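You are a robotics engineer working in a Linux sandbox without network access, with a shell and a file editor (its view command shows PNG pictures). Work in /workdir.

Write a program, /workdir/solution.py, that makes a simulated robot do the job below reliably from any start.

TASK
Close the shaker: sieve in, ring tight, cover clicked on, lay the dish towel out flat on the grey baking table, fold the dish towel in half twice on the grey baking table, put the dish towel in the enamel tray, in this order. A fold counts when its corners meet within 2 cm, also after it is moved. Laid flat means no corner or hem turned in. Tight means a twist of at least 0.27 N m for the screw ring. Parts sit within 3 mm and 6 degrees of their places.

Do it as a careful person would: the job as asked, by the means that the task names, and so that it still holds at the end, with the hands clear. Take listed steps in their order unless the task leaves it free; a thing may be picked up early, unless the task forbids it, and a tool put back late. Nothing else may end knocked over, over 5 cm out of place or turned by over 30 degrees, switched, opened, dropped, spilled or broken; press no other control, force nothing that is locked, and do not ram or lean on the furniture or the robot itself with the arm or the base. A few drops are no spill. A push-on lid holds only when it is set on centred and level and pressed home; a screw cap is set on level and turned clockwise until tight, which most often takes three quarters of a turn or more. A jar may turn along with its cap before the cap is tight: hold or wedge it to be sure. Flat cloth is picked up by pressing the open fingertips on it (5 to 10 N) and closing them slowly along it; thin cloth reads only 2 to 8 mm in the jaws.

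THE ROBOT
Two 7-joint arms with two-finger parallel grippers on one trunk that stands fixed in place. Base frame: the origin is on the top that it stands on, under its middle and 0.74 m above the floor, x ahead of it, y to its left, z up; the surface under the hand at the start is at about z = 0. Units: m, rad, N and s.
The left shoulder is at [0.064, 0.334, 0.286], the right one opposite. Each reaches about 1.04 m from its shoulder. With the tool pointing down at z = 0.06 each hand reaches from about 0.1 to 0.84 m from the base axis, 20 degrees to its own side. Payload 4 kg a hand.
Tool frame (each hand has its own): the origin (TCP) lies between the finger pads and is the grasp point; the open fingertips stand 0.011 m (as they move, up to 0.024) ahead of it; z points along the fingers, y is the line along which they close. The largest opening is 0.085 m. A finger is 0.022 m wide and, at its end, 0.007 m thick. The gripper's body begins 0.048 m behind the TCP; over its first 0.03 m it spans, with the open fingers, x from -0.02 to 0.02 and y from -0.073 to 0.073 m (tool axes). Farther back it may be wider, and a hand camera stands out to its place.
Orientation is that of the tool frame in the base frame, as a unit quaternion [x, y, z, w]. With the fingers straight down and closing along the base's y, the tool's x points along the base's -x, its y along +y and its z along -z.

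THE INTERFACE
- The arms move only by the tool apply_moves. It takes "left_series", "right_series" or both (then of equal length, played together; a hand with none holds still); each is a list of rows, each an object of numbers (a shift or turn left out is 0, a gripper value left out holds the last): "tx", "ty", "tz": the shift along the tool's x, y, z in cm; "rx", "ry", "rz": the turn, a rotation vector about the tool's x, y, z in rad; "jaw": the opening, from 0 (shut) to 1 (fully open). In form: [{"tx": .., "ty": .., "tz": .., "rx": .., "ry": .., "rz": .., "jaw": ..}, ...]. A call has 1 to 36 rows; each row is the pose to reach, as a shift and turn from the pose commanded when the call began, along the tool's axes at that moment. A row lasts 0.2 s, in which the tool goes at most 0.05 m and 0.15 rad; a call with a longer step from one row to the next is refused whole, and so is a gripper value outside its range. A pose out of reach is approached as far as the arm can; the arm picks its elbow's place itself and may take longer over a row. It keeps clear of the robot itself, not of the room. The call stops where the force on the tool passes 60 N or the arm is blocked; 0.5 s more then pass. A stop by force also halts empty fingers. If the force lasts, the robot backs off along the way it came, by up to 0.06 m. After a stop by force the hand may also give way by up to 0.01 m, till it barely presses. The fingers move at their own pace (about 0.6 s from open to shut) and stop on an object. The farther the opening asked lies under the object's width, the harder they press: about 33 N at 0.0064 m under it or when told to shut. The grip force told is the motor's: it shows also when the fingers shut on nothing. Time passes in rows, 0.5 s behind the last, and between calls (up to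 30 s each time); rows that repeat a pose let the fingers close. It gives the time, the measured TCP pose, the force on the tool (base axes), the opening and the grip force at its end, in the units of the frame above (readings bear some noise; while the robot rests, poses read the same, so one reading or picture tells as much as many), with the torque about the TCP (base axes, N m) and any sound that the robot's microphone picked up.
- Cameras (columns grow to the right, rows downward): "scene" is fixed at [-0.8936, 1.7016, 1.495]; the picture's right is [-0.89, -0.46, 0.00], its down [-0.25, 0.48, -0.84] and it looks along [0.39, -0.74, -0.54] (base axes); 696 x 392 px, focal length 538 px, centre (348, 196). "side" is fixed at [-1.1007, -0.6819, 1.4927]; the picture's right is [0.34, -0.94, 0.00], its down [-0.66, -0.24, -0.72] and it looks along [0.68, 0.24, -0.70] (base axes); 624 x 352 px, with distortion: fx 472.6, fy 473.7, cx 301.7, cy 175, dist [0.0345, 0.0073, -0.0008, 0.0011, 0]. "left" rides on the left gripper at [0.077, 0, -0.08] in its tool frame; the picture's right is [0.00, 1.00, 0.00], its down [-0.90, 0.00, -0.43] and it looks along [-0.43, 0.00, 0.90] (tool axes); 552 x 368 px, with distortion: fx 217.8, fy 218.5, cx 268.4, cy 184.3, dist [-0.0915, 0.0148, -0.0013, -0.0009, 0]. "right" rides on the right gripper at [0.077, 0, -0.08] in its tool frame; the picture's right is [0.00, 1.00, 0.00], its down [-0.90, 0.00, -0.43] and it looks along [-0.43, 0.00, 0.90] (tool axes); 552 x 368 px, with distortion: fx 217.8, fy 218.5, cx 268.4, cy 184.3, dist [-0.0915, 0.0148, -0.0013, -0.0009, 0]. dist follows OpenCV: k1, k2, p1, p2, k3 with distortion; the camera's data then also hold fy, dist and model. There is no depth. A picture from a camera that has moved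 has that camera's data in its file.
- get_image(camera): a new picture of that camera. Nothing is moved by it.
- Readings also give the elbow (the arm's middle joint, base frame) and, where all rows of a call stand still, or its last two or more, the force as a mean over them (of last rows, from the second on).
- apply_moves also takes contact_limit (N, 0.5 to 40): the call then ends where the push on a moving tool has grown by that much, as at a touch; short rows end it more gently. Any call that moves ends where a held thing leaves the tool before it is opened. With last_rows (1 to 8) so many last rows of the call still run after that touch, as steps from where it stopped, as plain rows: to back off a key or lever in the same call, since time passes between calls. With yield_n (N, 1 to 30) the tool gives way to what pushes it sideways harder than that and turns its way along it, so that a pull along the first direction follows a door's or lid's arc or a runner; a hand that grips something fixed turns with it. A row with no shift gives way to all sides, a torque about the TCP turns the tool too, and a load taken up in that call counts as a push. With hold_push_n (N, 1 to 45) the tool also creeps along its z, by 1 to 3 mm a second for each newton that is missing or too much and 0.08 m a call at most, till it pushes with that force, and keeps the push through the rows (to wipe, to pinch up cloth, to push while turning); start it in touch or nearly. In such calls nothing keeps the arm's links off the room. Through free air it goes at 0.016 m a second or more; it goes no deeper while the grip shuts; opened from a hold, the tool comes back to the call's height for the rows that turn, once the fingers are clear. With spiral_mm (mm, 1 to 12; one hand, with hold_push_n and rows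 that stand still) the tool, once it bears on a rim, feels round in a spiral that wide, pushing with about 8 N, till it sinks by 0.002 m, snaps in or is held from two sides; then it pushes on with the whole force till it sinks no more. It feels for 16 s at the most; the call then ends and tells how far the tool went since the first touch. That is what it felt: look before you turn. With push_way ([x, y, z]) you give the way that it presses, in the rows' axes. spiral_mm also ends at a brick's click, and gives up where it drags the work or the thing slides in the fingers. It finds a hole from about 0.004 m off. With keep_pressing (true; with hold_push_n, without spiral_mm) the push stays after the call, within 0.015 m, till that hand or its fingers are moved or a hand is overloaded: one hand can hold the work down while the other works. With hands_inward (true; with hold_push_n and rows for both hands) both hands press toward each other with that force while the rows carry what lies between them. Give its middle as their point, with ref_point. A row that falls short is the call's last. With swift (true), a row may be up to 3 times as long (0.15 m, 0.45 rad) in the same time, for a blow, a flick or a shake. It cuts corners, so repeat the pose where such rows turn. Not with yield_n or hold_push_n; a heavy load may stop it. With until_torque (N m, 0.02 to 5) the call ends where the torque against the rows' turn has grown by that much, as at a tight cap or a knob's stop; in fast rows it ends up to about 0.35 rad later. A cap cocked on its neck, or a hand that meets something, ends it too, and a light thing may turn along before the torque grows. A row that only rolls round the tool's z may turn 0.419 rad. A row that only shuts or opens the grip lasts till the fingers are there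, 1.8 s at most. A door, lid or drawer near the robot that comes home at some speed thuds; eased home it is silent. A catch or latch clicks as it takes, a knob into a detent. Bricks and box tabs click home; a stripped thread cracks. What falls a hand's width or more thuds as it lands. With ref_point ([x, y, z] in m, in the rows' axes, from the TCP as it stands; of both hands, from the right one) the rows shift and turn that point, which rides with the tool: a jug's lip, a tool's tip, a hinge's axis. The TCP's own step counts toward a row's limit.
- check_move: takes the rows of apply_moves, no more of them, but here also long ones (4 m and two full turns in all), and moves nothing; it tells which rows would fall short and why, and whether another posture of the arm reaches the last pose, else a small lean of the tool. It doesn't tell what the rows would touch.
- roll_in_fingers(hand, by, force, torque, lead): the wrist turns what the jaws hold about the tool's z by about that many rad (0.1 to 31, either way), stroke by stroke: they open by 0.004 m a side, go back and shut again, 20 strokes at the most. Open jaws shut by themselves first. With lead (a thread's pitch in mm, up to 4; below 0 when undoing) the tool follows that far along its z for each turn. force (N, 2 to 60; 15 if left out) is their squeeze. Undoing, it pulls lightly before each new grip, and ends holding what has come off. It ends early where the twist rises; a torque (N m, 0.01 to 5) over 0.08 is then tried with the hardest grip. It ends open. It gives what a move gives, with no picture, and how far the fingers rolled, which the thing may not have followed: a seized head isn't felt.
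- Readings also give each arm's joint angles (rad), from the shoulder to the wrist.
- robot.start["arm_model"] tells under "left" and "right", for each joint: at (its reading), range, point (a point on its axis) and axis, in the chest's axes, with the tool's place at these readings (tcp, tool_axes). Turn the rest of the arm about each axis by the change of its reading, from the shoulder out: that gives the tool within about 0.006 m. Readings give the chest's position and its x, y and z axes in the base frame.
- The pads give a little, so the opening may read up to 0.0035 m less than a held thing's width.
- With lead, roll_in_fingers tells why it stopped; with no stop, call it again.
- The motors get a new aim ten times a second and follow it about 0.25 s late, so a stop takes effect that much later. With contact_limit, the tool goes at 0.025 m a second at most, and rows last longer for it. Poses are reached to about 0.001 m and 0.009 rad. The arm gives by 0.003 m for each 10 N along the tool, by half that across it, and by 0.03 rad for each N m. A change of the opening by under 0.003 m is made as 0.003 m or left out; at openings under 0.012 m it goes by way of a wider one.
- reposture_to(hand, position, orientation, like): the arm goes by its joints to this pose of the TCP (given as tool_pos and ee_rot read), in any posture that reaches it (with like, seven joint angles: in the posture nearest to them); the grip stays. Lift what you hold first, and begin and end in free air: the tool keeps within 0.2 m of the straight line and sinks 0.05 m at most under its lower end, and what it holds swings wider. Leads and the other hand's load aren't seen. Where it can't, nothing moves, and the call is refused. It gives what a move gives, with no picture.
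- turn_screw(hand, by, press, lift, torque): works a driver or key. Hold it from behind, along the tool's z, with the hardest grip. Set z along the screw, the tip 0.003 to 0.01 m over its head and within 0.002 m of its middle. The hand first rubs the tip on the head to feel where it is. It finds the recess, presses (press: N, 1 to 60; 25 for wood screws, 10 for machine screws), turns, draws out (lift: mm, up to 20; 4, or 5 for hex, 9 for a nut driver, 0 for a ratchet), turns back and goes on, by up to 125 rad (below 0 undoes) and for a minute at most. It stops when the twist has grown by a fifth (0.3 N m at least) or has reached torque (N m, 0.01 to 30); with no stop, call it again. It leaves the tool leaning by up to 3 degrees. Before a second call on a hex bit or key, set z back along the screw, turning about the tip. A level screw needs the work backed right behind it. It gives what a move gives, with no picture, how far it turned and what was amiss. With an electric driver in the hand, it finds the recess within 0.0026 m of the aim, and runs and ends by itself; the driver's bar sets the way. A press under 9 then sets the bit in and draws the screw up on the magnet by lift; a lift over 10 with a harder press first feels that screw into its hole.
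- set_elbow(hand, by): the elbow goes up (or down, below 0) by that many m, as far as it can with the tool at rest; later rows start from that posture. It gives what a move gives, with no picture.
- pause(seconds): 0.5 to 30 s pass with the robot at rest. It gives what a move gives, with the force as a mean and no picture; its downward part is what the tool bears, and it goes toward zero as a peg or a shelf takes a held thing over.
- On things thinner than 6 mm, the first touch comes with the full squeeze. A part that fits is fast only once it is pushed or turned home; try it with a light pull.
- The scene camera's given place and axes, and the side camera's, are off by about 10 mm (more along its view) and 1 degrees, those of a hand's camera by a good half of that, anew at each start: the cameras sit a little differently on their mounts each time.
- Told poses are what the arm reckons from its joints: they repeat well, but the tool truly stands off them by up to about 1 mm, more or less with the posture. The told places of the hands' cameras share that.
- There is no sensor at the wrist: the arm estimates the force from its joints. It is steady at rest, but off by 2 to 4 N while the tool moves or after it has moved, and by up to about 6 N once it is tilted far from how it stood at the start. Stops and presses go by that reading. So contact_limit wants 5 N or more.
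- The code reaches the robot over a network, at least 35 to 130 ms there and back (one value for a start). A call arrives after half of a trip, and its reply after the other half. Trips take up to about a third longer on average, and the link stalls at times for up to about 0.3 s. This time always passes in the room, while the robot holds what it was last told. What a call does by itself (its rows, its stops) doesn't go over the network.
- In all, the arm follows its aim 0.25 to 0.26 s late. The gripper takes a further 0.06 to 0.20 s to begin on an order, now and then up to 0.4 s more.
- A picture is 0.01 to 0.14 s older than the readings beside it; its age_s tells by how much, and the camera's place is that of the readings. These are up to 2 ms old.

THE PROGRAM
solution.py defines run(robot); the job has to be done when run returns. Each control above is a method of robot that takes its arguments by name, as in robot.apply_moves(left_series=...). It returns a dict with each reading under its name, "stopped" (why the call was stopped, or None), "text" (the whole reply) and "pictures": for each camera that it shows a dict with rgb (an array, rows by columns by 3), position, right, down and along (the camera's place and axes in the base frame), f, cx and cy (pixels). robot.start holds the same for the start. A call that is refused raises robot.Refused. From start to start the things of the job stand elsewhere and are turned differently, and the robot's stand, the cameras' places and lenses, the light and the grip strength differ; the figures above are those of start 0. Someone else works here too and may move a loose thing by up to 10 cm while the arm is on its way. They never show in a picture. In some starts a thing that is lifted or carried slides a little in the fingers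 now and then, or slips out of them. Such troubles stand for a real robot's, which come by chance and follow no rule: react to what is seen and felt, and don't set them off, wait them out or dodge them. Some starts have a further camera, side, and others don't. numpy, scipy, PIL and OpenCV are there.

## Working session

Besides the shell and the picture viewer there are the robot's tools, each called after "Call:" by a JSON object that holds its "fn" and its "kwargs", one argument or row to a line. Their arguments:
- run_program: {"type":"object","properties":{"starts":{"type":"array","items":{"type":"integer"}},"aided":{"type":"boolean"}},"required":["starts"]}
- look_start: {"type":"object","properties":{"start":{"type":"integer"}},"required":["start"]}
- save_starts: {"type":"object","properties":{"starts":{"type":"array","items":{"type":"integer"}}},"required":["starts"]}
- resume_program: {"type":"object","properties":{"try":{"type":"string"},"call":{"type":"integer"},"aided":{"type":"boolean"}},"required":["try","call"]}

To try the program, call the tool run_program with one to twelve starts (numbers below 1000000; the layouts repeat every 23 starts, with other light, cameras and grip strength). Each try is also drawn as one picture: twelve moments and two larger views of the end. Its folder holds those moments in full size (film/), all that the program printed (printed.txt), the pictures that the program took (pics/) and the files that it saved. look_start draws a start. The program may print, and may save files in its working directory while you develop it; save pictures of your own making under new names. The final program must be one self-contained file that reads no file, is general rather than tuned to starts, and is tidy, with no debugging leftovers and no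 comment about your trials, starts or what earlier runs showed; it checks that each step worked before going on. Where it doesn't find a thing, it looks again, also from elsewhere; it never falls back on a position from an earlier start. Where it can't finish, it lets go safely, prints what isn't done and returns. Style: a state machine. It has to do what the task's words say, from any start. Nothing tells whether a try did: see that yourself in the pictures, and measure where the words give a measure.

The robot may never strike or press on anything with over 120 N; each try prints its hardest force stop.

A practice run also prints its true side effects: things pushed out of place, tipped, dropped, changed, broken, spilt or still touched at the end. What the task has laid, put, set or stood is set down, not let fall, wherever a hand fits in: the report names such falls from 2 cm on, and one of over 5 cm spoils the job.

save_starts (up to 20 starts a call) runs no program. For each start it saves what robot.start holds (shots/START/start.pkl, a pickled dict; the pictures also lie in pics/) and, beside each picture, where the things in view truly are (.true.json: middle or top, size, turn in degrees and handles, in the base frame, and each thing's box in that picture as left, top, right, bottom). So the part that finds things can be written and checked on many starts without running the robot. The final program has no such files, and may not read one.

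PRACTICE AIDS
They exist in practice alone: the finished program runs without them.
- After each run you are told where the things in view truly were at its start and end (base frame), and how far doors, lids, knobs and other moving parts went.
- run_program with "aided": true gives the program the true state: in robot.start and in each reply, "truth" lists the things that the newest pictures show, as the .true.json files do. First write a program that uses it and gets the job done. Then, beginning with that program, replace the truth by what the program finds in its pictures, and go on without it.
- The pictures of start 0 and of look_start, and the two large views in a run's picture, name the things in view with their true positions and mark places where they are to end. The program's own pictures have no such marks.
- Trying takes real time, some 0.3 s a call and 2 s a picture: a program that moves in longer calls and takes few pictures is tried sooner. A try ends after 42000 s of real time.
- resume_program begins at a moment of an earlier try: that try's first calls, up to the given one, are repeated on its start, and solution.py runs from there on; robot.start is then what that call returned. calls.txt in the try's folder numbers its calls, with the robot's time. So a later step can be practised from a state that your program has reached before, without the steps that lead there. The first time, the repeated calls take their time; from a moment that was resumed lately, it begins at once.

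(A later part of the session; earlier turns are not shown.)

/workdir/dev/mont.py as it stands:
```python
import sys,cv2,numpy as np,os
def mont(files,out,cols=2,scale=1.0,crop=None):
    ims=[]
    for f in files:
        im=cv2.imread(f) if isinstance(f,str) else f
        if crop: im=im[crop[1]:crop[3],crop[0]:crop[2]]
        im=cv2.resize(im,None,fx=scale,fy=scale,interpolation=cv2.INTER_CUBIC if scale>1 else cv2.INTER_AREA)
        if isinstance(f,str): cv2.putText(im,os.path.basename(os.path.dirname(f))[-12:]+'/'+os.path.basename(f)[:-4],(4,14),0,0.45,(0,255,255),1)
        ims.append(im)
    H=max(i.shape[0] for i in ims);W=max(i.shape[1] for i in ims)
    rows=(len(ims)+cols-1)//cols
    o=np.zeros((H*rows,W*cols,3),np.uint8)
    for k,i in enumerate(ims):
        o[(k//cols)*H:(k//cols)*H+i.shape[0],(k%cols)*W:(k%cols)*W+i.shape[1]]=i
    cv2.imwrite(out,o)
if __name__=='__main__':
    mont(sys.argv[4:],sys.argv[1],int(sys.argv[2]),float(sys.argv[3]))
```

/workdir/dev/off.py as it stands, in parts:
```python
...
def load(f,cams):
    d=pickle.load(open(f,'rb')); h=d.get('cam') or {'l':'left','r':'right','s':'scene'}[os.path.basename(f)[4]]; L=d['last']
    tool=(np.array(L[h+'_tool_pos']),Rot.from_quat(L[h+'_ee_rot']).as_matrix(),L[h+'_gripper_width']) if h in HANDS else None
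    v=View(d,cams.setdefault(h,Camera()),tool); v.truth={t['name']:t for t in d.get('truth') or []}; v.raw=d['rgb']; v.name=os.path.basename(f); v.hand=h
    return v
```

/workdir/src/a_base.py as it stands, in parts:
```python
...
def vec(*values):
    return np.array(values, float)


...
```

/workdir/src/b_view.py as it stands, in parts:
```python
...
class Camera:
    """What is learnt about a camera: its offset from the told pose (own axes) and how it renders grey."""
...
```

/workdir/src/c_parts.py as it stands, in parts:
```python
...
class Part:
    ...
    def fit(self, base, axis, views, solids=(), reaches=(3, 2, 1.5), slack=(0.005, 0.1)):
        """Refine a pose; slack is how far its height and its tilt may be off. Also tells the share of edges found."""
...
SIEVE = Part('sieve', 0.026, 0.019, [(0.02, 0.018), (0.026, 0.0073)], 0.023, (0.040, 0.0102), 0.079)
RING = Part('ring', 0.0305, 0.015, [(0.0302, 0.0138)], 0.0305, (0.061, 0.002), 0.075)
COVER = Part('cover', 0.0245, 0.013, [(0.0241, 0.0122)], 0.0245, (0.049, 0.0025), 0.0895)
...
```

```bash
cd /workdir && awk '/^140 apply/,/^STATE cover call 221/' runs/067_start4/log.txt | grep -v "^ *| *$" | cut -c1-250 | sed 's/ F\[[^]]*\]//g' | grep -v " pic p" | head -130
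```

```text
140 apply t=209.9(6) r [0.1927, 0.1228, 0.1389] w0.0408 g28
141 apply t=210.9(4) r [0.1924, 0.1225, 0.1392] w0.0408 g27
142 apply t=212.9(10) r [0.1917, 0.1226, 0.1246] w0.0403 g27
    | stopped in row 7 (right hand): the force on the tool changed by as much as was asked; the commanded pose now lies on the row's line, as far along as the tool got
set sieve True short -0.0016 off [-0.0005, 0.0] true {'centre': [0.194, 0.125, 0.101], 'yaw': -98.0, 'tilt': 0} {'centre': [0.195, 0.125, 0.055], 'yaw': -90.0, 'tilt': 0}
143 apply t=214.7(4) r [0.1918, 0.1226, 0.1246] w0.0544 g0
144 apply t=215.7(2) r [0.1919, 0.1226, 0.1751] w0.0544 g0
146 apply t=217.2(3) r [0.1678, 0.0972, 0.1769] w0.0851 g0
sits sieve [-0.0004, 0.0001, -0.0002] 1.0 true {'centre': [0.194, 0.125, 0.101], 'yaw': -98.0, 'tilt': 0} {'centre': [0.195, 0.125, 0.055], 'yaw': -90.0, 'tilt': 0}
STATE ring call 147 t 217.2
148 check right hand would fall short: row 5, 6, 7 (row 5: the arm would meet the other arm; short by 0.01 m and 0.035 rad; another posture of the arm reaches t
149 check right hand would fall short: row 7, 8, 9 (row 7: the arm would meet the other arm; short by 0.009 m and 0.035 rad; another posture of the arm reaches 
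150 check right hand would fall short: row 2, 3, 4 (row 2: the arm would meet the other arm; short by 0.01 m and 0.017 rad; another posture of the arm reaches t
151 check right hand would fall short: row 9, 10, 11 (row 9: the arm would meet the other arm; short by 0.011 m and 0.07 rad; another posture of the arm reaches
grip plan ring cost 0.15 z [0.1103, 0.4114, -0.9048] x [0.2341, 0.8739, 0.4259] room 0.0159
153 apply t=220.5(6) r [0.0469, 0.2273, 0.0793] w0.0851 g0
hover ring [0.0481, 0.2296, 0.0116] score 0.59 share 1.00 true [0.047, 0.229, 0.02]
155 apply t=221.5(2) r [0.0476, 0.2272, 0.0543] w0.0851 g0
156 apply t=223.7(5) r [0.0478, 0.2279, 0.0336] w0.0851 g0
157 apply t=225.8(9) r [0.0477, 0.2278, 0.0344] w0.0605 g21
158 apply t=227.4(7) r [0.0348, 0.1766, 0.1748] w0.0605 g21
159 apply t=229.4(8) r [0.1498, 0.0802, 0.1466] w0.0605 g20
held ring [-0.0079, 0.0009, 0.0216] was [-0.0081, -0.0, 0.0214] [0.428, 0.0006, -0.9038] 1.0
sight sieve [0.1953, 0.1251, 0.0909] score 0.41 share 1.00 true [0.195, 0.125, 0.055]
161 apply t=231.0(6) r [0.1934, 0.1253, 0.1388] w0.0605 g20
162 apply t=232.1(4) r [0.1935, 0.1243, 0.1389] w0.0605 g20
163 apply t=234.7(11) r [0.192, 0.1245, 0.1134] w0.0600 g21
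    | stopped in row 10 (right hand): the force on the tool changed by as much as was asked; the commanded pose now lies on the row's line, as far along as the tool got
set ring True short -0.001 off [-0.0012, 0.0002] true {'centre': [0.193, 0.125, 0.099], 'yaw': -121.0, 'tilt': 0} {'centre': [0.193, 0.125, 0.055], 'yaw': -90.0, 'tilt': 0}
164 apply t=236.5(5) r [0.1932, 0.1243, 0.1133] w0.0744 g0
165 apply t=237.5(2) r [0.1931, 0.1237, 0.1753] w0.0744 g0
167 apply t=238.9(2) r [0.1673, 0.0967, 0.1766] w0.0851 g0
sits ring [-0.0004, 0.0001, -0.0012] 1.0 true {'centre': [0.194, 0.125, 0.099], 'yaw': -121.0, 'tilt': 0} {'centre': [0.194, 0.125, 0.055], 'yaw': -90.0, 'tilt': 0}
169 apply t=240.9(3) r [0.1664, 0.0971, 0.1955] w0.0851 g0
171 apply t=243.5(5) l [0.3647, 0.1554, 0.1513] w0.0851 g0
173 apply t=245.4(4) l [0.2637, 0.1249, 0.0498] w0.0851 g0
174 apply t=249.8(12) l [0.1997, 0.1259, 0.0457] w0.0851 g0
175 apply t=251.9(8) l [0.1999, 0.1242, 0.0457] w0.0557 g30
sight ring [0.1944, 0.1246, 0.0876] score 0.62 share 0.67 true [0.194, 0.125, 0.055]
177 apply t=253.7(11) r [0.1949, 0.1243, 0.1098] w0.0784 g0
178 apply t=254.7(6) r [0.1949, 0.1241, 0.11] w0.0784 g0
179 roll_ t=298.9(264) r [0.193, 0.1247, 0.1069] w0.0749 g0
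    | fingers rolled: 9.634
    | strokes: 5
    | stopped: the twist at the wrist rose to the torque asked for
true {'centre': [0.193, 0.125, 0.094], 'yaw': 41.0, 'tilt': 0} {'centre': [0.193, 0.125, 0.055], 'yaw': -103.0, 'tilt': 0}
180 apply t=299.9(5) r [0.193, 0.1247, 0.1069] w0.0800 g0
181 apply t=300.9(5) r [0.1947, 0.1244, 0.1753] w0.0800 g0
183 apply t=303.1(5) l [0.1998, 0.1246, 0.0459] w0.0851 g0
184 apply t=304.5(3) l [0.2995, 0.1255, 0.0962] w0.0851 g0
186 apply t=307.5(6) l [0.4502, 0.3997, 0.2505] w0.0851 g0
STATE cover call 186 t 307.5
187 check right hand would fall short: row 19, 20, 21, 22, 23 (row 19: joint 5, 7 at its end (1 is at the shoulder); short by 0.004 m and 0.07 rad; another post
188 check right hand would fall short: row 19, 20, 21 (row 19: joint 5, 7 at its end (1 is at the shoulder); short by 0.005 m and 0.07 rad; another posture of t
189 check right hand would fall short: row 19, 20, 21, 22, 23, 24, 25 (row 19: joint 5, 7 at its end (1 is at the shoulder); short by 0.004 m and 0.07 rad; anot
grip plan cover cost 0.13 z [-0.1102, 0.4115, -0.9047] x [-0.2342, 0.8739, 0.426] room 0.0138
191 apply t=312.8(9) r [0.0826, 0.1119, 0.0811] w0.0707 g0
hover cover [0.0806, 0.1159, 0.0113] score 0.61 share 0.94 true [0.08, 0.115, 0.019]
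193 apply t=313.9(2) r [0.0807, 0.1135, 0.0569] w0.0707 g0
194 apply t=316.1(5) r [0.0818, 0.1128, 0.0357] w0.0707 g0
195 apply t=318.3(8) r [0.0817, 0.1133, 0.0368] w0.0483 g21
196 apply t=319.9(9) r [0.0809, 0.1117, 0.1752] w0.0483 g21
197 apply t=321.4(6) r [0.0986, 0.1047, 0.1753] w0.0483 g21
    | right hand out of reach, approached as far as the arm can: row 4 (row 4: joint 5, 7 at its end (1 is at the shoulder); short by 0.009 m and 0.175 rad)
FAILED cover a pose was out of reach
198 apply t=322.2(3) r [0.0985, 0.1046, 0.175] w0.0483 g21
200 apply t=323.1(3) l [0.4494, 0.4007, 0.2503] w0.0851 g0
202 apply t=325.0(8) r [0.2664, 0.1301, 0.1997] w0.0483 g21
204 check right hand would fall short: row 3, 4, 5, 6, 7 (row 3: joint 5, 7 at its end (1 is at the shoulder); short by 0.009 m and 0.035 rad; another posture o
205 reposture_to REFUSED it found no way there; nothing moved
FAILED letting go reposture_to was refused: it found no way there; nothing moved
206 apply t=326.2(3) r [0.266, 0.13, 0.1999] w0.0483 g21
208 apply t=327.1(3) l [0.4504, 0.3996, 0.2503] w0.0851 g0
210 apply t=328.0(3) r [0.2652, 0.1305, 0.1998] w0.0483 g21
212 check right hand would fall short: row 3, 4, 5, 6, 7 (row 3: joint 5, 7 at its end (1 is at the shoulder); short by 0.009 m and 0.035 rad; another posture o
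213 reposture_to REFUSED it found no way there; nothing moved
FAILED letting go reposture_to was refused: it found no way there; nothing moved
214 apply t=329.3(2) r [0.2652, 0.1305, 0.1997] w0.0483 g20
216 apply t=330.2(3) l [0.4499, 0.3999, 0.2494] w0.0851 g0
218 apply t=331.1(2) r [0.2652, 0.1305, 0.1998] w0.0483 g21
220 check right hand would fall short: row 3, 4, 5, 6, 7 (row 3: joint 5, 7 at its end (1 is at the shoulder); short by 0.009 m and 0.035 rad; another posture o
221 reposture_to REFUSED it found no way there; nothing moved
FAILED letting go reposture_to was refused: it found no way there; nothing moved
STATE cover call 221 t 331.1
```

```bash
cd /workdir && awk '/^calibrate/,/^STATE sieve call 102/' runs/067_start8/log.txt | grep -v "^ *| *$" | cut -c1-300 | grep -v " pic p" | sed 's/ F\[[^,]*, [^,]*, / Fz[/g' | head -110
```

```text
calibrate [-0.0008, 0.0045, 0.0024, 0.0032, -0.0082, 0.0027, 0.1352, 0.1599, 0.0005, 0.1189, 0.099] 0.897
15 apply t=29.2(8) r [0.1657, 0.0605, 0.2008] Fz[-1.4] w0.0851 g0
17 apply t=31.7(5) l [0.3345, 0.1795, 0.1698] Fz[0.5] w0.0851 g0
20 apply t=34.1(5) l [0.3546, 0.1302, 0.1199] Fz[-1.0] w0.0851 g0
calibrate [-0.0082, -0.0006, 0.0005, -0.0032, 0.0129, -0.003, 0.1352, 0.1599, 0.0005, 0.1189, 0.099] 0.7661
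23 apply t=37.9(6) l [0.4503, 0.4013, 0.2495] Fz[-1.9] w0.0851 g0
can [0.195, 0.1251, 0.012] 0.7333527
search ring [0.0966, 0.1955, 0.0117] [0.0001, -0.0001, 1.0] score 0.78 next 0.00 share 1.00
search cover [0.1185, 0.0594, 0.0107] [0.0012, -0.4682, 0.8836] score 0.67 next 0.33 share 1.00
search sieve [0.0111, 0.2173, 0.0087] [-0.4355, -0.0151, 0.9001] score 0.63 next 0.36 share 0.90
STATE sieve call 24 t 37.9
25 check right hand would fall short: row 5, 6, 7, 8, 9, 10, 11, 12, 13 (row 5: the arm would meet the robot's body; short by 0.022 m and 0.122 rad; another po
26 check right hand would fall short: row 4, 5, 6, 7, 8, 9, 10, 11, 12, 13 (row 4: the arm would meet the robot's body; short by 0.011 m and 0.052 rad; another
27 check right hand would fall short: row 5, 6, 7, 8, 9, 10, 11, 12 (row 5: the arm would meet the robot's body; short by 0.028 m and 0.122 rad; another postur
28 check right hand would fall short: row 4, 5, 6, 7, 8, 9, 10, 11, 12 (row 4: the arm would meet the robot's body; short by 0.018 m and 0.052 rad; another pos
29 check right hand would fall short: row 4, 5, 6, 7, 8, 9, 10 (row 4: the arm would meet the robot's body; short by 0.018 m and 0.07 rad; another posture of t
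30 check right hand would fall short: row 5, 6, 7, 8, 9, 10, 11, 12, 13, 14, 15 (row 5: the arm would meet the robot's body; short by 0.009 m and 0.052 rad; an
grip plan sieve cost 0.94 z [0.0612, 0.2279, -0.9718] x [-0.8924, 0.4486, 0.049] room 0.0236
32 apply t=50.4(9) r [-0.0203, 0.2138, 0.0803] Fz[0.8] w0.0619 g0
hover sieve [0.0112, 0.2177, 0.0086] score 0.52 share 0.90 true [0.006, 0.217, 0.018]
34 apply t=51.6(2) r [-0.0099, 0.2155, 0.0591] Fz[0.8] w0.0624 g0
35 apply t=53.9(5) r [-0.0011, 0.215, 0.0405] Fz[1.1] w0.0619 g0
36 apply t=55.7(6) r [-0.0006, 0.2156, 0.0413] Fz[1.4] w0.0395 g29
37 apply t=57.4(8) r [-0.0271, 0.1868, 0.1748] Fz[-1.9] w0.0395 g29
38 apply t=60.5(12) r [0.1855, 0.1204, 0.175] Fz[-1.3] w0.0395 g29
40 apply t=65.3(17) r [0.1949, -0.0121, 0.0424] Fz[-0.5] w0.0395 g29
41 apply t=67.1(6) r [0.1959, -0.012, 0.0337] Fz[-0.4] w0.0395 g29
    | stopped in row 6 (right hand): the force on the tool changed by as much as was asked; the commanded pose now lies on the row's line, as far along as the tool got
42 apply t=68.9(5) r [0.1959, -0.012, 0.0337] Fz[-0.9] w0.0535 g0
43 apply t=70.8(4) r [0.1954, -0.0124, 0.1754] Fz[-1.2] w0.0535 g0
44 check right hand would fall short: row 3, 4 (row 3: joint 4 at its end (1 is at the shoulder); short by 0.013 m and 0.0 rad; no clear posture reaches the la
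grip plan sieve cost 0.05 z [-0.0, 0.4259, -0.9048] x [-0.0, 0.9048, 0.4259] room 0.0228
46 apply t=72.9(3) r [0.1954, -0.0129, 0.0791] Fz[-0.1] w0.0624 g0
hover sieve [0.1963, -0.0073, -0.0003] score 0.43 share 0.85 true [0.196, -0.008, 0.01]
48 apply t=74.0(2) r [0.1961, -0.011, 0.0532] Fz[1.2] w0.0624 g0
49 apply t=76.1(6) r [0.1968, -0.0108, 0.0337] Fz[0.4] w0.0624 g0
50 apply t=78.7(8) r [0.1968, -0.0108, 0.0338] Fz[0.8] w0.0395 g30
51 apply t=81.1(11) r [0.1945, -0.0146, 0.1749] Fz[0.2] w0.0395 g29
52 apply t=83.6(10) r [0.1493, 0.0794, 0.1577] Fz[0.5] w0.0395 g29
held sieve [-0.0108, 0.0027, 0.0333] was [-0.0113, -0.0, 0.0324] [0.4218, 0.0, -0.9067] 0.3704
sight can [0.1952, 0.1251, 0.0115] score 0.65 share 1.00 true [0.195, 0.125, 0.055]
54 apply t=85.4(6) r [0.1925, 0.1224, 0.138] Fz[1.7] w0.0395 g29
55 apply t=87.1(8) r [0.1927, 0.1228, 0.1304] Fz[0.0] w0.0395 g29
    | stopped in row 5 (right hand): the force on the tool changed by as much as was asked; the commanded pose now lies on the row's line, as far along as the tool got
set sieve True short 0.0053 off [0.0, 0.0003] true {'centre': [0.196, 0.125, 0.101], 'yaw': 60.0, 'tilt': 0} {'centre': [0.195, 0.125, 0.055], 'yaw': -90.0, 'tilt': 0}
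56 apply t=89.6(10) r [0.1951, 0.0592, 0.1587] Fz[0.7] w0.0395 g29
held sieve [-0.0103, 0.003, 0.0334] was [-0.0113, -0.0, 0.0324] [0.4221, -0.0, -0.9066] 0.3571
sight can [0.1955, 0.1254, 0.0116] score 0.64 share 1.00 true [0.195, 0.125, 0.055]
58 apply t=91.4(6) r [0.1949, 0.1219, 0.1383] Fz[0.0] w0.0395 g29
59 apply t=92.5(3) r [0.1958, 0.1217, 0.1381] Fz[-0.3] w0.0395 g29
60 apply t=94.2(9) r [0.1951, 0.1224, 0.1306] Fz[1.2] w0.0395 g29
    | stopped in row 5 (right hand): the force on the tool changed by as much as was asked; the commanded pose now lies on the row's line, as far along as the tool got
set sieve True short 0.0055 off [-0.0004, 0.0006] true {'centre': [0.196, 0.126, 0.101], 'yaw': 105.0, 'tilt': 0} {'centre': [0.195, 0.125, 0.055], 'yaw': -90.0, 'tilt': 0}
61 apply t=97.4(16) r [0.1332, 0.1048, 0.1582] Fz[0.2] w0.0395 g30
held sieve [-0.0102, 0.0027, 0.0335] was [-0.0113, -0.0, 0.0324] [0.4221, -0.0004, -0.9066] 0.3846
sight can [0.1951, 0.1252, 0.0116] score 0.64 share 1.00 true [0.195, 0.125, 0.055]
63 apply t=99.1(6) r [0.1925, 0.1241, 0.1381] Fz[0.3] w0.0395 g29
64 apply t=100.1(4) r [0.1916, 0.124, 0.1383] Fz[1.0] w0.0395 g29
65 apply t=101.9(9) r [0.192, 0.1245, 0.1307] Fz[1.2] w0.0395 g29
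    | stopped in row 6 (right hand): the force on the tool changed by as much as was asked; the commanded pose now lies on the row's line, as far along as the tool got
set sieve True short 0.0056 off [0.0003, 0.0004] true {'centre': [0.196, 0.125, 0.101], 'yaw': 33.0, 'tilt': 0} {'centre': [0.195, 0.125, 0.055], 'yaw': -90.0, 'tilt': 0}
66 apply t=104.4(10) r [0.1646, 0.0663, 0.1578] Fz[-1.8] w0.0395 g29
held sieve [-0.0103, -0.0015, 0.0337] was [-0.0113, -0.0, 0.0324] [0.4217, 0.0004, -0.9067] 0.3704
sight can [0.1831, 0.1132, 0.012] score 0.03 share 0.00 true [0.166, 0.068, 0.082]
FAILED sieve the sieve does not go on
68 apply t=105.7(4) r [0.1651, 0.0664, 0.1756] Fz[-2.7] w0.0395 g29
70 apply t=106.7(3) l [0.4497, 0.3995, 0.2504] Fz[-2.0] w0.0851 g0
72 apply t=108.5(6) r [0.2494, 0.1199, 0.1968] Fz[-0.7] w0.0344 g0
    | stopped in row 5 (right hand): the held thing left the tool; the commanded pose is now the measured one
FAILED letting go stopped in row 5 (right hand): the held thing left the tool; the commanded pose is now the measured one
73 apply t=109.4(2) r [0.2495, 0.1199, 0.1966] Fz[-0.2] w0.0344 g0
75 apply t=110.4(2) l [0.4496, 0.3998, 0.2504] Fz[-1.8] w0.0851 g0
STATE sieve call 75 t 110.4
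77 apply t=111.9(3) r [0.2654, 0.1303, 0.2004] Fz[-0.9] w0.0851 g0
80 apply t=114.4(5) r [0.1348, 0.1198, 0.1999] Fz[0.4] w0.0851 g0
83 apply t=116.8(3) r [0.1956, 0.0403, 0.2004] Fz[-0.5] w0.0851 g0
can [0.2238, 0.1014, 0.012] 0.5842128
search ring [0.0966, 0.1963, 0.0114] [0.0, -0.0, 1.0] score 0.75 next 0.00 share 0.99
search cover [0.1182, 0.06, 0.0104] [0.0106, -0.4789, 0.8778] score 0.60 next 0.27 share 1.00
search sieve [0.0328, 0.0347, 0.0004] [0.0248, 0.0264, 0.9993] score 0.35 next 0.33 share 0.28
86 apply t=124.7(4) r [0.3345, 0.2397, 0.2174] Fz[1.1] w0.0851 g0
89 apply t=127.3(5) r [0.3336, -0.011, 0.2217] Fz[-0.2] w0.0851 g0
92 apply t=129.7(5) r [0.2652, 0.1305, 0.1984] Fz[-1.3] w0.0851 g0
95 apply t=132.3(5) r [0.1354, 0.1202, 0.2019] Fz[0.1] w0.0851 g0
98 apply t=134.9(7) r [0.1959, 0.0392, 0.2002] Fz[0.2] w0.0851 g0
can [0.2242, 0.1014, 0.012] 0.62500834
search ring [0.0969, 0.1965, 0.011] [0.0001, -0.0, 1.0] score 0.77 next 0.00 share 1.00
search cover [0.1186, 0.0599, 0.0099] [0.0034, -0.4695, 0.8829] score 0.68 next 0.26 share 1.00
search sieve [0.0248, 0.0353, 0.0004] [0.0, 0.0277, 0.9996] score 0.36 next 0.33 share 0.27
FAILED sieve the sieve was not found
100 apply t=151.7(39) r [0.1959, 0.0395, 0.2001] Fz[0.2] w0.0851 g0
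102 apply t=152.7(3) l [0.451, 0.4002, 0.249] Fz[-2.4] w0.0851 g0
STATE sieve call 102 t 152.7
```

```bash
cd /workdir && awk '/^calibrate/,/^STATE cover call 164/' runs/067_start9/log.txt | grep -v "^ *| *$" | cut -c1-270 | grep -v " pic p" | sed 's/ F\[[^,]*, [^,]*, / Fz[/g' | grep -v "^[0-9]* apply.*g0$" | head -100
```

```text
calibrate [0.001, 0.0041, 0.0014, -0.002, -0.0054, 0.0036, 0.1346, 0.1604, 0.0042, 0.1193, 0.0993] 0.8489
calibrate [0.0004, -0.0004, -0.0023, -0.0004, 0.0022, -0.0057, 0.1346, 0.1604, 0.0042, 0.1193, 0.0993] 0.7167
can [0.195, 0.1256, 0.012] 0.73886776
search ring [0.0109, 0.1938, 0.0102] [-0.3393, -0.0075, 0.9407] score 0.69 next 0.06 share 0.90
search cover [0.0801, 0.1152, 0.0118] [0.0001, -0.0001, 1.0] score 0.75 next 0.27 share 1.00
search sieve [0.2402, 0.2287, 0.0117] [0.0001, 0.0001, 1.0] score 0.62 next 0.36 share 0.82
STATE sieve call 24 t 37.5
grip plan sieve cost 0.13 z [-0.1103, 0.4113, -0.9048] x [-0.2341, 0.874, 0.4259] room 0.0147
hover sieve [0.2415, 0.229, 0.0116] score 0.57 share 0.94 true [0.241, 0.228, 0.022]
30 apply t=52.5(8) r [0.2422, 0.2252, 0.0457] Fz[0.6] w0.0409 g24
31 apply t=54.5(9) r [0.2416, 0.2256, 0.1735] Fz[0.4] w0.0409 g24
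32 apply t=58.2(18) r [0.1485, 0.079, 0.1601] Fz[-0.1] w0.0409 g23
held sieve [-0.0118, 0.0006, 0.0325] was [-0.0113, 0.0, 0.0324] [0.4317, -0.0002, -0.902] 1.0
sight can [0.1951, 0.1253, 0.0121] score 0.64 share 1.00 true [0.195, 0.125, 0.055]
34 apply t=59.8(4) r [0.193, 0.1237, 0.1383] Fz[0.4] w0.0409 g24
35 apply t=60.8(3) r [0.1913, 0.1237, 0.1378] Fz[-0.1] w0.0409 g24
36 apply t=62.8(7) r [0.1928, 0.1238, 0.1246] Fz[2.0] w0.0409 g24
    | stopped in row 7 (right hand): the force on the tool changed by as much as was asked; the commanded pose now lies on the row's line, as far along as the tool got
set sieve True short -0.0008 off [0.0004, 0.0003] true {'centre': [0.195, 0.126, 0.101], 'yaw': -51.0, 'tilt': 0} {'centre': [0.195, 0.125, 0.055], 'yaw': -90.0, 'tilt': 0}
sits sieve [-0.0001, 0.0002, 0.0006] 1.0 true {'centre': [0.195, 0.126, 0.101], 'yaw': -51.0, 'tilt': 0} {'centre': [0.195, 0.125, 0.055], 'yaw': -90.0, 'tilt': 0}
STATE ring call 41 t 67.5
42 check right hand would fall short: row 3, 4, 5, 6, 7, 8, 9, 10 (row 3: the arm would meet the robot's body; short by 0.009 m and 0.035 rad; another posture 
43 check right hand would fall short: row 3, 4, 5, 6, 7, 8, 9, 10 (row 3: the arm would meet the robot's body; short by 0.024 m and 0.07 rad; another posture o
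44 check right hand would fall short: row 3, 4, 5, 6, 7, 8 (row 3: the arm would meet the robot's body; short by 0.028 m and 0.087 rad; another posture of the 
45 check right hand would fall short: row 3, 4, 5, 6, 7, 8 (row 3: the arm would meet the robot's body; short by 0.048 m and 0.122 rad; another posture of the 
46 check right hand would fall short: row 3, 4, 5, 6, 7 (row 3: the arm would meet the robot's body; short by 0.043 m and 0.087 rad; another posture of the arm
47 check right hand would fall short: row 8 (row 8: the arm would meet the robot's body; short by 0.021 m and 0.122 rad; another posture of the arm reaches the
48 check right hand would fall short: row 3, 4, 5, 6, 7 (row 3: the arm would meet the robot's body; short by 0.067 m and 0.105 rad; another posture of the arm
grip plan ring cost 0.89 z [-0.0403, 0.2202, -0.9746] x [-0.8822, 0.4502, 0.1382] room 0.0194
hover ring [0.0112, 0.1952, 0.0103] score 0.63 share 1.00 true [0.009, 0.194, 0.018]
54 apply t=78.5(7) r [0.0056, 0.194, 0.0323] Fz[0.9] w0.0608 g19
55 apply t=80.9(10) r [-0.0112, 0.1922, 0.1739] Fz[-0.1] w0.0608 g19
56 apply t=83.9(14) r [0.1848, 0.1202, 0.1759] Fz[0.2] w0.0608 g20
58 apply t=86.4(11) r [0.104, 0.2182, 0.0429] Fz[0.7] w0.0608 g19
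59 apply t=88.3(9) r [0.1047, 0.2196, 0.034] Fz[1.9] w0.0608 g20
    | stopped in row 6 (right hand): the force on the tool changed by as much as was asked; the commanded pose now lies on the row's line, as far along as the tool got
grip plan ring cost 0.03 z [0.1102, 0.4114, -0.9048] x [0.2342, 0.8739, 0.4259] room 0.0161
hover ring [0.1043, 0.2208, 0.012] score 0.59 share 1.00 true [0.104, 0.22, 0.02]
67 apply t=99.4(4) r [0.1037, 0.2184, 0.0343] Fz[0.2] w0.0600 g17
68 apply t=101.8(10) r [0.1041, 0.2193, 0.175] Fz[0.2] w0.0600 g17
69 apply t=104.0(9) r [0.1502, 0.0793, 0.1459] Fz[1.6] w0.0600 g16
held ring [-0.0083, 0.0004, 0.0211] was [-0.0073, -0.0, 0.0213] [0.427, 0.0015, -0.9043] 1.0
sight sieve [0.1945, 0.1263, 0.0914] score 0.43 share 1.00 true [0.195, 0.126, 0.055]
71 apply t=105.7(6) r [0.1927, 0.1252, 0.139] Fz[1.4] w0.0600 g17
72 apply t=106.7(4) r [0.193, 0.1253, 0.1387] Fz[1.3] w0.0600 g17
73 apply t=109.3(13) r [0.1938, 0.1261, 0.1134] Fz[1.4] w0.0600 g17
    | stopped in row 10 (right hand): the force on the tool changed by as much as was asked; the commanded pose now lies on the row's line, as far along as the tool got
set ring True short -0.0007 off [0.0006, 0.0006] true {'centre': [0.195, 0.127, 0.099], 'yaw': -33.0, 'tilt': 0} {'centre': [0.195, 0.126, 0.055], 'yaw': -90.0, 'tilt': 0}
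sits ring [0.0003, 0.0002, -0.001] 1.0 true {'centre': [0.195, 0.126, 0.099], 'yaw': -33.0, 'tilt': 0} {'centre': [0.195, 0.126, 0.055], 'yaw': -90.0, 'tilt': 0}
85 apply t=126.5(8) l [0.1982, 0.1263, 0.0454] Fz[3.7] w0.0557 g34
sight ring [0.1947, 0.1266, 0.0875] score 0.61 share 0.56 true [0.195, 0.126, 0.055]
89 roll_ t=192.2(451) r [0.1941, 0.128, 0.1063] Fz[-0.9] w0.0739 g0
    | fingers rolled: 9.529
    | strokes: 6
    | stopped: the twist at the wrist rose to the torque asked for
true {'centre': [0.198, 0.126, 0.094], 'yaw': 132.0, 'tilt': 0} {'centre': [0.198, 0.126, 0.055], 'yaw': -103.0, 'tilt': 0}
STATE cover call 96 t 201.8
grip plan cover cost 0.03 z [0.1102, 0.4115, -0.9047] x [0.2342, 0.8739, 0.426] room 0.0156
hover cover [0.0798, 0.1159, 0.0118] score 0.62 share 1.00 true [0.079, 0.116, 0.019]
102 apply t=211.3(6) r [0.0795, 0.1127, 0.0369] Fz[0.7] w0.0485 g19
103 apply t=212.9(7) r [0.0784, 0.1126, 0.1756] Fz[-0.9] w0.0485 g19
104 apply t=215.0(7) r [0.149, 0.0803, 0.1483] Fz[1.9] w0.0485 g19
held cover [-0.0075, 0.0007, 0.0244] was [-0.0078, -0.0, 0.0241] [0.4257, 0.0004, -0.9048] 0.9091
sight ring [0.1981, 0.1263, 0.0867] score 0.63 share 1.00 true [0.198, 0.126, 0.055]
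106 apply t=216.7(6) r [0.1949, 0.1242, 0.1418] Fz[1.5] w0.0485 g19
107 apply t=218.5(9) r [0.1952, 0.1251, 0.1322] Fz[-0.2] w0.0485 g19
    | stopped in row 6 (right hand): the force on the tool changed by as much as was asked; the commanded pose now lies on the row's line, as far along as the tool got
set cover True short -0.0015 off [0.0001, 0.0008] true {'centre': [0.197, 0.127, 0.114], 'yaw': -120.0, 'tilt': 0} {'centre': [0.198, 0.126, 0.055], 'yaw': -103.0, 'tilt': 0}
sits cover [-0.0004, 0.0004, -0.0014] 1.0 true {'centre': [0.198, 0.127, 0.113], 'yaw': -120.0, 'tilt': 0} {'centre': [0.198, 0.126, 0.055], 'yaw': -103.0, 'tilt': 0}
119 apply t=236.0(6) l [0.2021, 0.1265, 0.0452] Fz[4.3] w0.0543 g32
sight cover [0.1968, 0.1272, 0.1019] score 0.64 share 0.52 true [0.197, 0.127, 0.055]
FAILED cover the can is not in sight
STATE cover call 125 t 243.8
can [0.197, 0.1275, 0.012] 0.4934601
sight cover [0.1964, 0.1275, 0.1017] score 0.44 share 0.50 true [0.197, 0.127, 0.055]
can [0.1971, 0.1275, 0.012] 0.5023885
sight cover [0.1964, 0.1267, 0.1017] score 0.41 share 0.46 true [0.197, 0.127, 0.055]
can [0.1971, 0.1275, 0.012] 0.49046227
sight cover [0.1965, 0.1275, 0.1017] score 0.45 share 0.42 true [0.197, 0.127, 0.055]
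FAILED cover the can cannot be made out
STATE cover call 164 t 282.5
```

```bash
cd /workdir && python3 dev/mont.py v/m.png 3 0.85 runs/067_start4/p139r.png runs/067_start8/p053r.png runs/067_start8/p067r.png runs/067_start4/p133r.png runs/067_start8/p047r.png runs/067_start4/p055r.png runs/067_start9/p1[12]*r.png 2>&1 | tail -1; ls runs/067_start9/p1[012]*.png
```

```text
runs/067_start9/p105r.png
runs/067_start9/p112r.png
runs/067_start9/p120r.png
runs/067_start9/p128r.png
```

View /workdir/v/m.png

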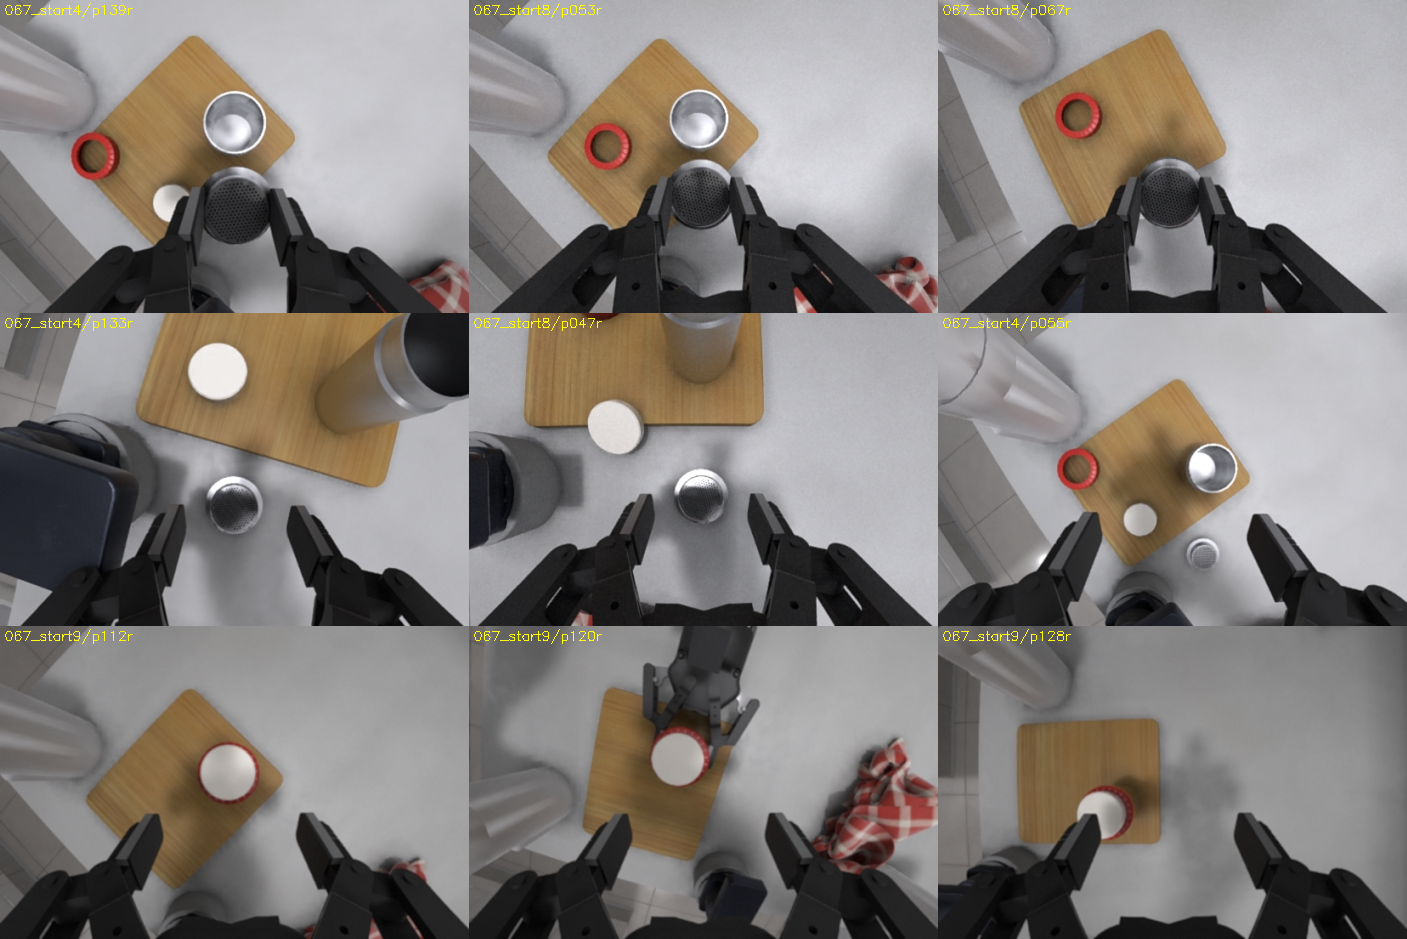

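```bash
cd /workdir && cat dev/off.py; python3 - <<'E'
import pickle,glob,numpy as np
for r in ('067_start4','067_start9'):
    print(r)
    for f in sorted(glob.glob(f'runs/{r}/p*.pkl')):
        n=int(f.split('/p')[-1][:3])
        if r.endswith('4') and 50<n<130 or n>215 or r.endswith('9') and n>125: continue
        d=pickle.load(open(f,'rb')); l=d['last']
        print(n,f[-5],np.round(l['right_tool_pos'],3),np.round(l['right_joint angles'],2))
s=pickle.load(open('shots/0/start.pkl','rb')); print(s['arm_model']['right']['range'])
E
grep -n "^19[7]\|^204\|^187" runs/067_start4/log.txt | cut -c1-400
```

```text
import sys,glob,pickle,time
src=''.join(open(f).read() for f in sorted(glob.glob('/workdir/src/[a-z]_*.py')))
exec(compile(src,'src','exec'))
_log.append(sys.stdout)
def load(f,cams):
    d=pickle.load(open(f,'rb')); h=d.get('cam') or {'l':'left','r':'right','s':'scene'}[os.path.basename(f)[4]]; L=d['last']
    tool=(np.array(L[h+'_tool_pos']),Rot.from_quat(L[h+'_ee_rot']).as_matrix(),L[h+'_gripper_width']) if h in HANDS else None
    v=View(d,cams.setdefault(h,Camera()),tool); v.truth={t['name']:t for t in d.get('truth') or []}; v.raw=d['rgb']; v.name=os.path.basename(f); v.hand=h
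    return v
067_start4
2 l [ 0.456 -0.599  0.281] [-0.35  0.44  0.4   1.41 -0.17  1.33 -2.39]
4 r [0.27 0.   0.23] [ 0.65  0.09 -0.15  2.15 -0.46  0.61  1.02]
7 r [0.258 0.146 0.181] [ 0.72  0.7  -0.25  1.46 -0.42  1.15  1.96]
10 r [0.138 0.066 0.19 ] [ 1.4   0.14  0.14  2.26 -0.45  0.34  0.7 ]
13 r [0.128 0.126 0.2  ] [ 2.27  0.55  0.99  1.77 -0.24  0.91 -0.94]
18 l [0.166 0.061 0.2  ] [ 1.9   0.13  0.64  2.26 -0.2   0.35  0.15]
21 l [0.166 0.061 0.2  ] [ 1.9   0.13  0.64  2.26 -0.2   0.35  0.15]
24 r [0.166 0.061 0.2  ] [ 1.9   0.13  0.64  2.26 -0.2   0.35  0.15]
27 r [0.294 0.23  0.08 ] [ 1.48  1.01  0.75  1.16 -0.71  1.25 -0.74]
44 r [0.126 0.006 0.079] [ 1.23  0.43  0.15  2.53 -1.96  0.38  2.66]
133 r [0.125 0.007 0.079] [ 0.31  0.85 -1.23  2.5  -1.28 -0.57  1.96]
139 r [0.15  0.079 0.158] [ 0.79  0.54 -1.07  2.16 -1.9  -0.88  1.24]
147 r [0.168 0.097 0.177] [ 0.73  0.54 -1.1   2.08 -1.96 -0.9   1.39]
154 r [0.047 0.227 0.079] [ 1.09  0.91 -0.96  1.87 -1.61 -0.83  1.55]
160 r [0.15  0.08  0.147] [ 0.83  0.56 -1.04  2.17 -1.85 -0.87  1.2 ]
168 r [0.167 0.097 0.177] [ 0.75  0.52 -1.06  2.09 -1.96 -0.88  1.38]
176 r [0.166 0.097 0.195] [ 0.76  0.6  -1.06  1.79 -2.34 -1.14  1.35]
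182 l [0.195 0.124 0.175] [ 0.78  0.66 -0.82  1.59 -2.62 -1.12 -0.95]
192 r [0.083 0.112 0.081] [ 1.12  0.54 -0.35  2.25 -2.85  0.02 -2.99]
203 r [0.266 0.13  0.2  ] [ 0.54  0.44 -0.63  1.89 -3.05 -0.51 -2.72]
211 r [0.265 0.13  0.2  ] [ 0.55  0.43 -0.63  1.9  -3.05 -0.49 -2.73]
067_start9
2 l [ 0.368 -0.519  0.356] [-0.05  0.12  0.58  1.59 -0.06  1.45 -2.51]
4 r [ 0.27 -0.    0.23] [ 0.68  0.09 -0.1   2.15 -0.48  0.61  1.04]
7 r [0.257 0.144 0.18 ] [ 0.72  0.69 -0.25  1.47 -0.42  1.14  1.96]
10 r [0.136 0.064 0.191] [ 1.38  0.14  0.11  2.26 -0.44  0.35  0.69]
13 r [0.126 0.124 0.199] [ 2.27  0.55  0.98  1.78 -0.23  0.91 -0.96]
18 l [0.165 0.061 0.2  ] [ 1.89  0.13  0.62  2.26 -0.18  0.35  0.12]
21 l [0.165 0.061 0.2  ] [ 1.89  0.13  0.62  2.26 -0.18  0.35  0.12]
24 r [0.165 0.061 0.2  ] [ 1.88  0.13  0.62  2.26 -0.18  0.35  0.12]
27 r [0.24  0.226 0.092] [ 1.    0.71 -0.15  1.72 -0.5   0.42  1.16]
33 r [0.148 0.079 0.16 ] [ 2.38  0.44  1.06  2.21 -0.35  0.36 -0.34]
41 r [0.168 0.097 0.177] [ 2.31  0.43  1.04  2.13 -0.3   0.43 -0.35]
51 r [-0.012  0.192  0.074] [ 1.77  0.66  0.11  1.8  -0.19  0.47  1.13]
64 r [0.103 0.219 0.079] [ 1.79  0.65  0.35  1.94 -0.6   0.18  0.32]
70 r [0.15  0.079 0.146] [ 2.33  0.47  1.01  2.23 -0.43  0.31 -0.27]
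78 r [0.166 0.099 0.177] [ 2.32  0.44  1.06  2.13 -0.33  0.43 -0.32]
86 r [0.166 0.099 0.195] [ 2.22  0.57  1.15  1.83 -0.45  0.96 -0.61]
92 l [0.195 0.126 0.175] [ 0.97  0.57 -0.47  1.6   0.28  1.04  1.38]
99 r [0.08  0.112 0.081] [ 1.81  0.51  0.26  2.28  0.07 -0.06 -0.36]
105 r [0.149 0.08  0.148] [ 2.12  0.37  0.69  2.21  0.17  0.3  -0.87]
112 r [0.17  0.098 0.177] [ 2.01  0.33  0.63  2.12  0.19  0.41 -0.82]
120 r [0.17  0.099 0.195] [ 1.89  0.41  0.61  1.82 -0.08  0.87 -0.97]
[[-3.05433, 3.05433], [-2.19911, 2.19911], [-3.05433, 3.05433], [0.03491, 2.53073], [-3.05433, 3.05433], [-2.04204, 2.04204], [-3.05433, 3.05433]]
208:187 check right hand would fall short: row 19, 20, 21, 22, 23 (row 19: joint 5, 7 at its end (1 is at the shoulder); short by 0.004 m and 0.07 rad; another post
219:197 apply t=321.4(6) r [0.0986, 0.1047, 0.1753] F[-3.0, 2.6, -0.3] w0.0483 g21
226:204 check right hand would fall short: row 3, 4, 5, 6, 7 (row 3: joint 5, 7 at its end (1 is at the shoulder); short by 0.009 m and 0.035 rad; another posture o
```

```bash
cd /workdir && cat > /tmp/h.py <<'E'
exec(open('/workdir/dev/off.py').read())
def ld(f):
    d=pickle.load(open(f,'rb')); cams={}; c=cams[d['cam']]=Camera(); c.mount,c.grey=d['mount'],d['grey']; return load(f,cams)
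if __name__=='__main__':
  for f,part,off in (('067_start8/p053r',SIEVE,(-0.0113,0,0.0324)),('067_start8/p057r',SIEVE,(-0.0113,0,0.0324)),('067_start8/p062r',SIEVE,(-0.0113,0,0.0324)),('067_start4/p139r',SIEVE,(-0.0112,0,0.0323)),('067_start9/p033r',SIEVE,(-0.0112,0,0.0323)),('067_start4/p160r',RING,(-0.0081,0,0.0214)),('067_start9/p105r',COVER,(-0.0078,0,0.0241))):
    v=ld(f'runs/{f}.pkl'); p,R,w=v.tool; axis=R@vec(0.4259,0,-0.9048); b0=p+R@np.array(off)
    print(f,'w',w,'assumed',np.round(b0,4),'true',v.truth.get({'sieve':'sieve top','ring':'screw ring','cover':'dust cover'}[part.name],{}).get('centre'),v.truth.get({'sieve':'sieve top','ring':'screw ring','cover':'dust cover'}[part.name],{}).get('tilt'))
    for dz in (0,0.003,0.006,0.009):
        for reaches,slack in (((6,3,2,1.5),(0.01,0.02)),((3,2,1.5),(0.01,0.1))):
            b,a,s=part.fit(b0-Z*dz,axis,[v],(),reaches,slack); print('   ',dz,np.round((b-b0)*1000,1),np.round(a,2),round(s,2),end='')
        print()
E
python3 /tmp/h.py
```

```text
067_start8/p053r w 0.0395 assumed [0.152  0.0818 0.1236] true [0.152, 0.081, 0.128] 3
    0 [ 0.3 -0.9 -6.4] [-0.  0.  1.] 1.0    0 [ 0.3 -0.9 -6.3] [-0.01  0.    1.  ] 1.0
    0.003 [ 0.3 -0.9 -6.4] [-0.  0.  1.] 1.0    0.003 [ 0.3 -1.  -6.5] [-0.    0.01  1.  ] 1.0
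    0.006 [ 0.3 -1.  -6.6] [-0.  0.  1.] 1.0    0.006 [ 0.2 -1.  -6.7] [0.   0.01 1.  ] 1.0
    0.009 [ 0.3 -1.  -6.6] [-0.  0.  1.] 1.0    0.009 [ 0.2 -1.  -6.9] [0.   0.01 1.  ] 1.0
067_start8/p057r w 0.0395 assumed [0.195  0.0628 0.1246] true [0.195, 0.062, 0.129] 1
    0 [ 1.   0.  -6.6] [ 0. -0.  1.] 0.96    0 [ 0.9 -0.1 -2.7] [0. 0. 1.] 0.48
    0.003 [ 0.9  0.  -6.7] [ 0. -0.  1.] 0.96    0.003 [ 1.   0.  -6.7] [-0.  0.  1.] 0.96
    0.006 [ 1.   0.  -6.8] [ 0. -0.  1.] 0.96    0.006 [ 0.9 -0.  -7. ] [0.   0.01 1.  ] 0.96
    0.009 [ 0.9 -0.  -6.9] [0. 0. 1.] 0.96    0.009 [ 0.9 -0.1 -7.2] [-0.    0.01  1.  ] 0.96
067_start8/p062r w 0.0395 assumed [0.1365 0.1057 0.1241] true [0.137, 0.105, 0.128] 1
    0 [ 0.6 -0.5 -6.7] [0. 0. 1.] 1.0    0 [ 0.5 -0.5 -2.2] [0.01 0.01 1.  ] 0.54
    0.003 [ 0.6 -0.5 -6.8] [0. 0. 1.] 0.96    0.003 [ 0.6 -0.5 -6.8] [0. 0. 1.] 1.0
    0.006 [ 0.6 -0.5 -6.9] [0.   0.01 1.  ] 1.0    0.006 [ 0.5 -0.5 -7. ] [0.01 0.   1.  ] 1.0
    0.009 [ 0.6 -0.5 -7.1] [0.   0.01 1.  ] 1.0    0.009 [ 0.5 -0.5 -7.2] [0.01 0.   1.  ] 1.0
067_start4/p139r w 0.0408 assumed [0.1522 0.0818 0.1239] true [0.152, 0.082, 0.134] 0
    0 [ 1.2  0.2 -1.9] [ 0. -0.  1.] 0.97    0 [ 1.2  0.3 -1.6] [ 0.   -0.01  1.  ] 0.97
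    0.003 [ 1.2  0.2 -2. ] [ 0. -0.  1.] 0.97    0.003 [ 1.1  0.2 -2. ] [ 0.01 -0.01  1.  ] 1.0
    0.006 [ 1.2  0.1 -2.1] [ 0. -0.  1.] 0.97    0.006 [ 1.1  0.2 -2.2] [ 0.01 -0.01  1.  ] 1.0
    0.009 [ 1.1  0.1 -2.2] [ 0. -0.  1.] 1.0    0.009 [ 1.2 -0.1 -6.4] [ 0. -0.  1.] 0.67
067_start9/p033r w 0.0409 assumed [0.151  0.0816 0.1261] true [0.151, 0.081, 0.136] 0
    0 [ 0.1 -0.8 -0.5] [ 0. -0.  1.] 1.0    0 [ 0.1 -0.8 -0.6] [0.   0.01 1.  ] 1.0
    0.003 [ 0.1 -0.8 -0.5] [0. 0. 1.] 1.0    0.003 [ 0.1 -0.8 -0.8] [0.01 0.01 1.  ] 1.0
    0.006 [ 0.1 -0.8 -0.6] [0. 0. 1.] 1.0    0.006 [ 0.  -0.6 -6.3] [ 0.01 -0.01  1.  ] 0.72
    0.009 [ 0.1 -0.8 -0.6] [0. 0. 1.] 1.0    0.009 [-0.1 -0.6 -6.7] [ 0.01 -0.01  1.  ] 0.69
067_start4/p160r w 0.0605 assumed [0.1511 0.0814 0.1238] true [0.151, 0.081, 0.132] 0
    0 [ 0.9 -0.5 -0.1] [0. 0. 1.] 1.0    0 [ 0.7 -0.5 -0.4] [0.02 0.01 1.  ] 1.0
    0.003 [ 0.9 -0.5 -0.1] [0. 0. 1.] 1.0    0.003 [ 0.7 -0.6 -0.4] [0.02 0.01 1.  ] 1.0
    0.006 [ 0.9 -0.4 -0.1] [0. 0. 1.] 1.0    0.006 [ 0.7 -0.6 -0.5] [0.02 0.01 1.  ] 1.0
    0.009 [ 0.8 -0.5 -0.2] [0. 0. 1.] 1.0    0.009 [ 0.7 -0.6 -0.7] [0.02 0.01 1.  ] 0.75
067_start9/p105r w 0.0485 assumed [0.1513 0.0825 0.1232] true [0.151, 0.082, 0.13] 0
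    0 [ 0.7 -0.3 -0.2] [-0.  0.  1.] 0.88    0 [ 0.6 -0.4 -0.5] [0.01 0.01 1.  ] 0.88
    0.003 [ 0.7 -0.3 -0.3] [-0.  0.  1.] 0.91    0.003 [ 0.6 -0.4 -0.6] [0.01 0.01 1.  ] 0.94
    0.006 [ 0.7 -0.3 -0.3] [-0.  0.  1.] 0.91    0.006 [ 0.5 -0.5 -0.7] [0.02 0.01 1.  ] 0.91
    0.009 [ 0.7 -0.3 -0.3] [-0.  0.  1.] 0.94    0.009 [ 0.9 -0.4 -7.5] [-0.01  0.    1.  ] 0.47
```

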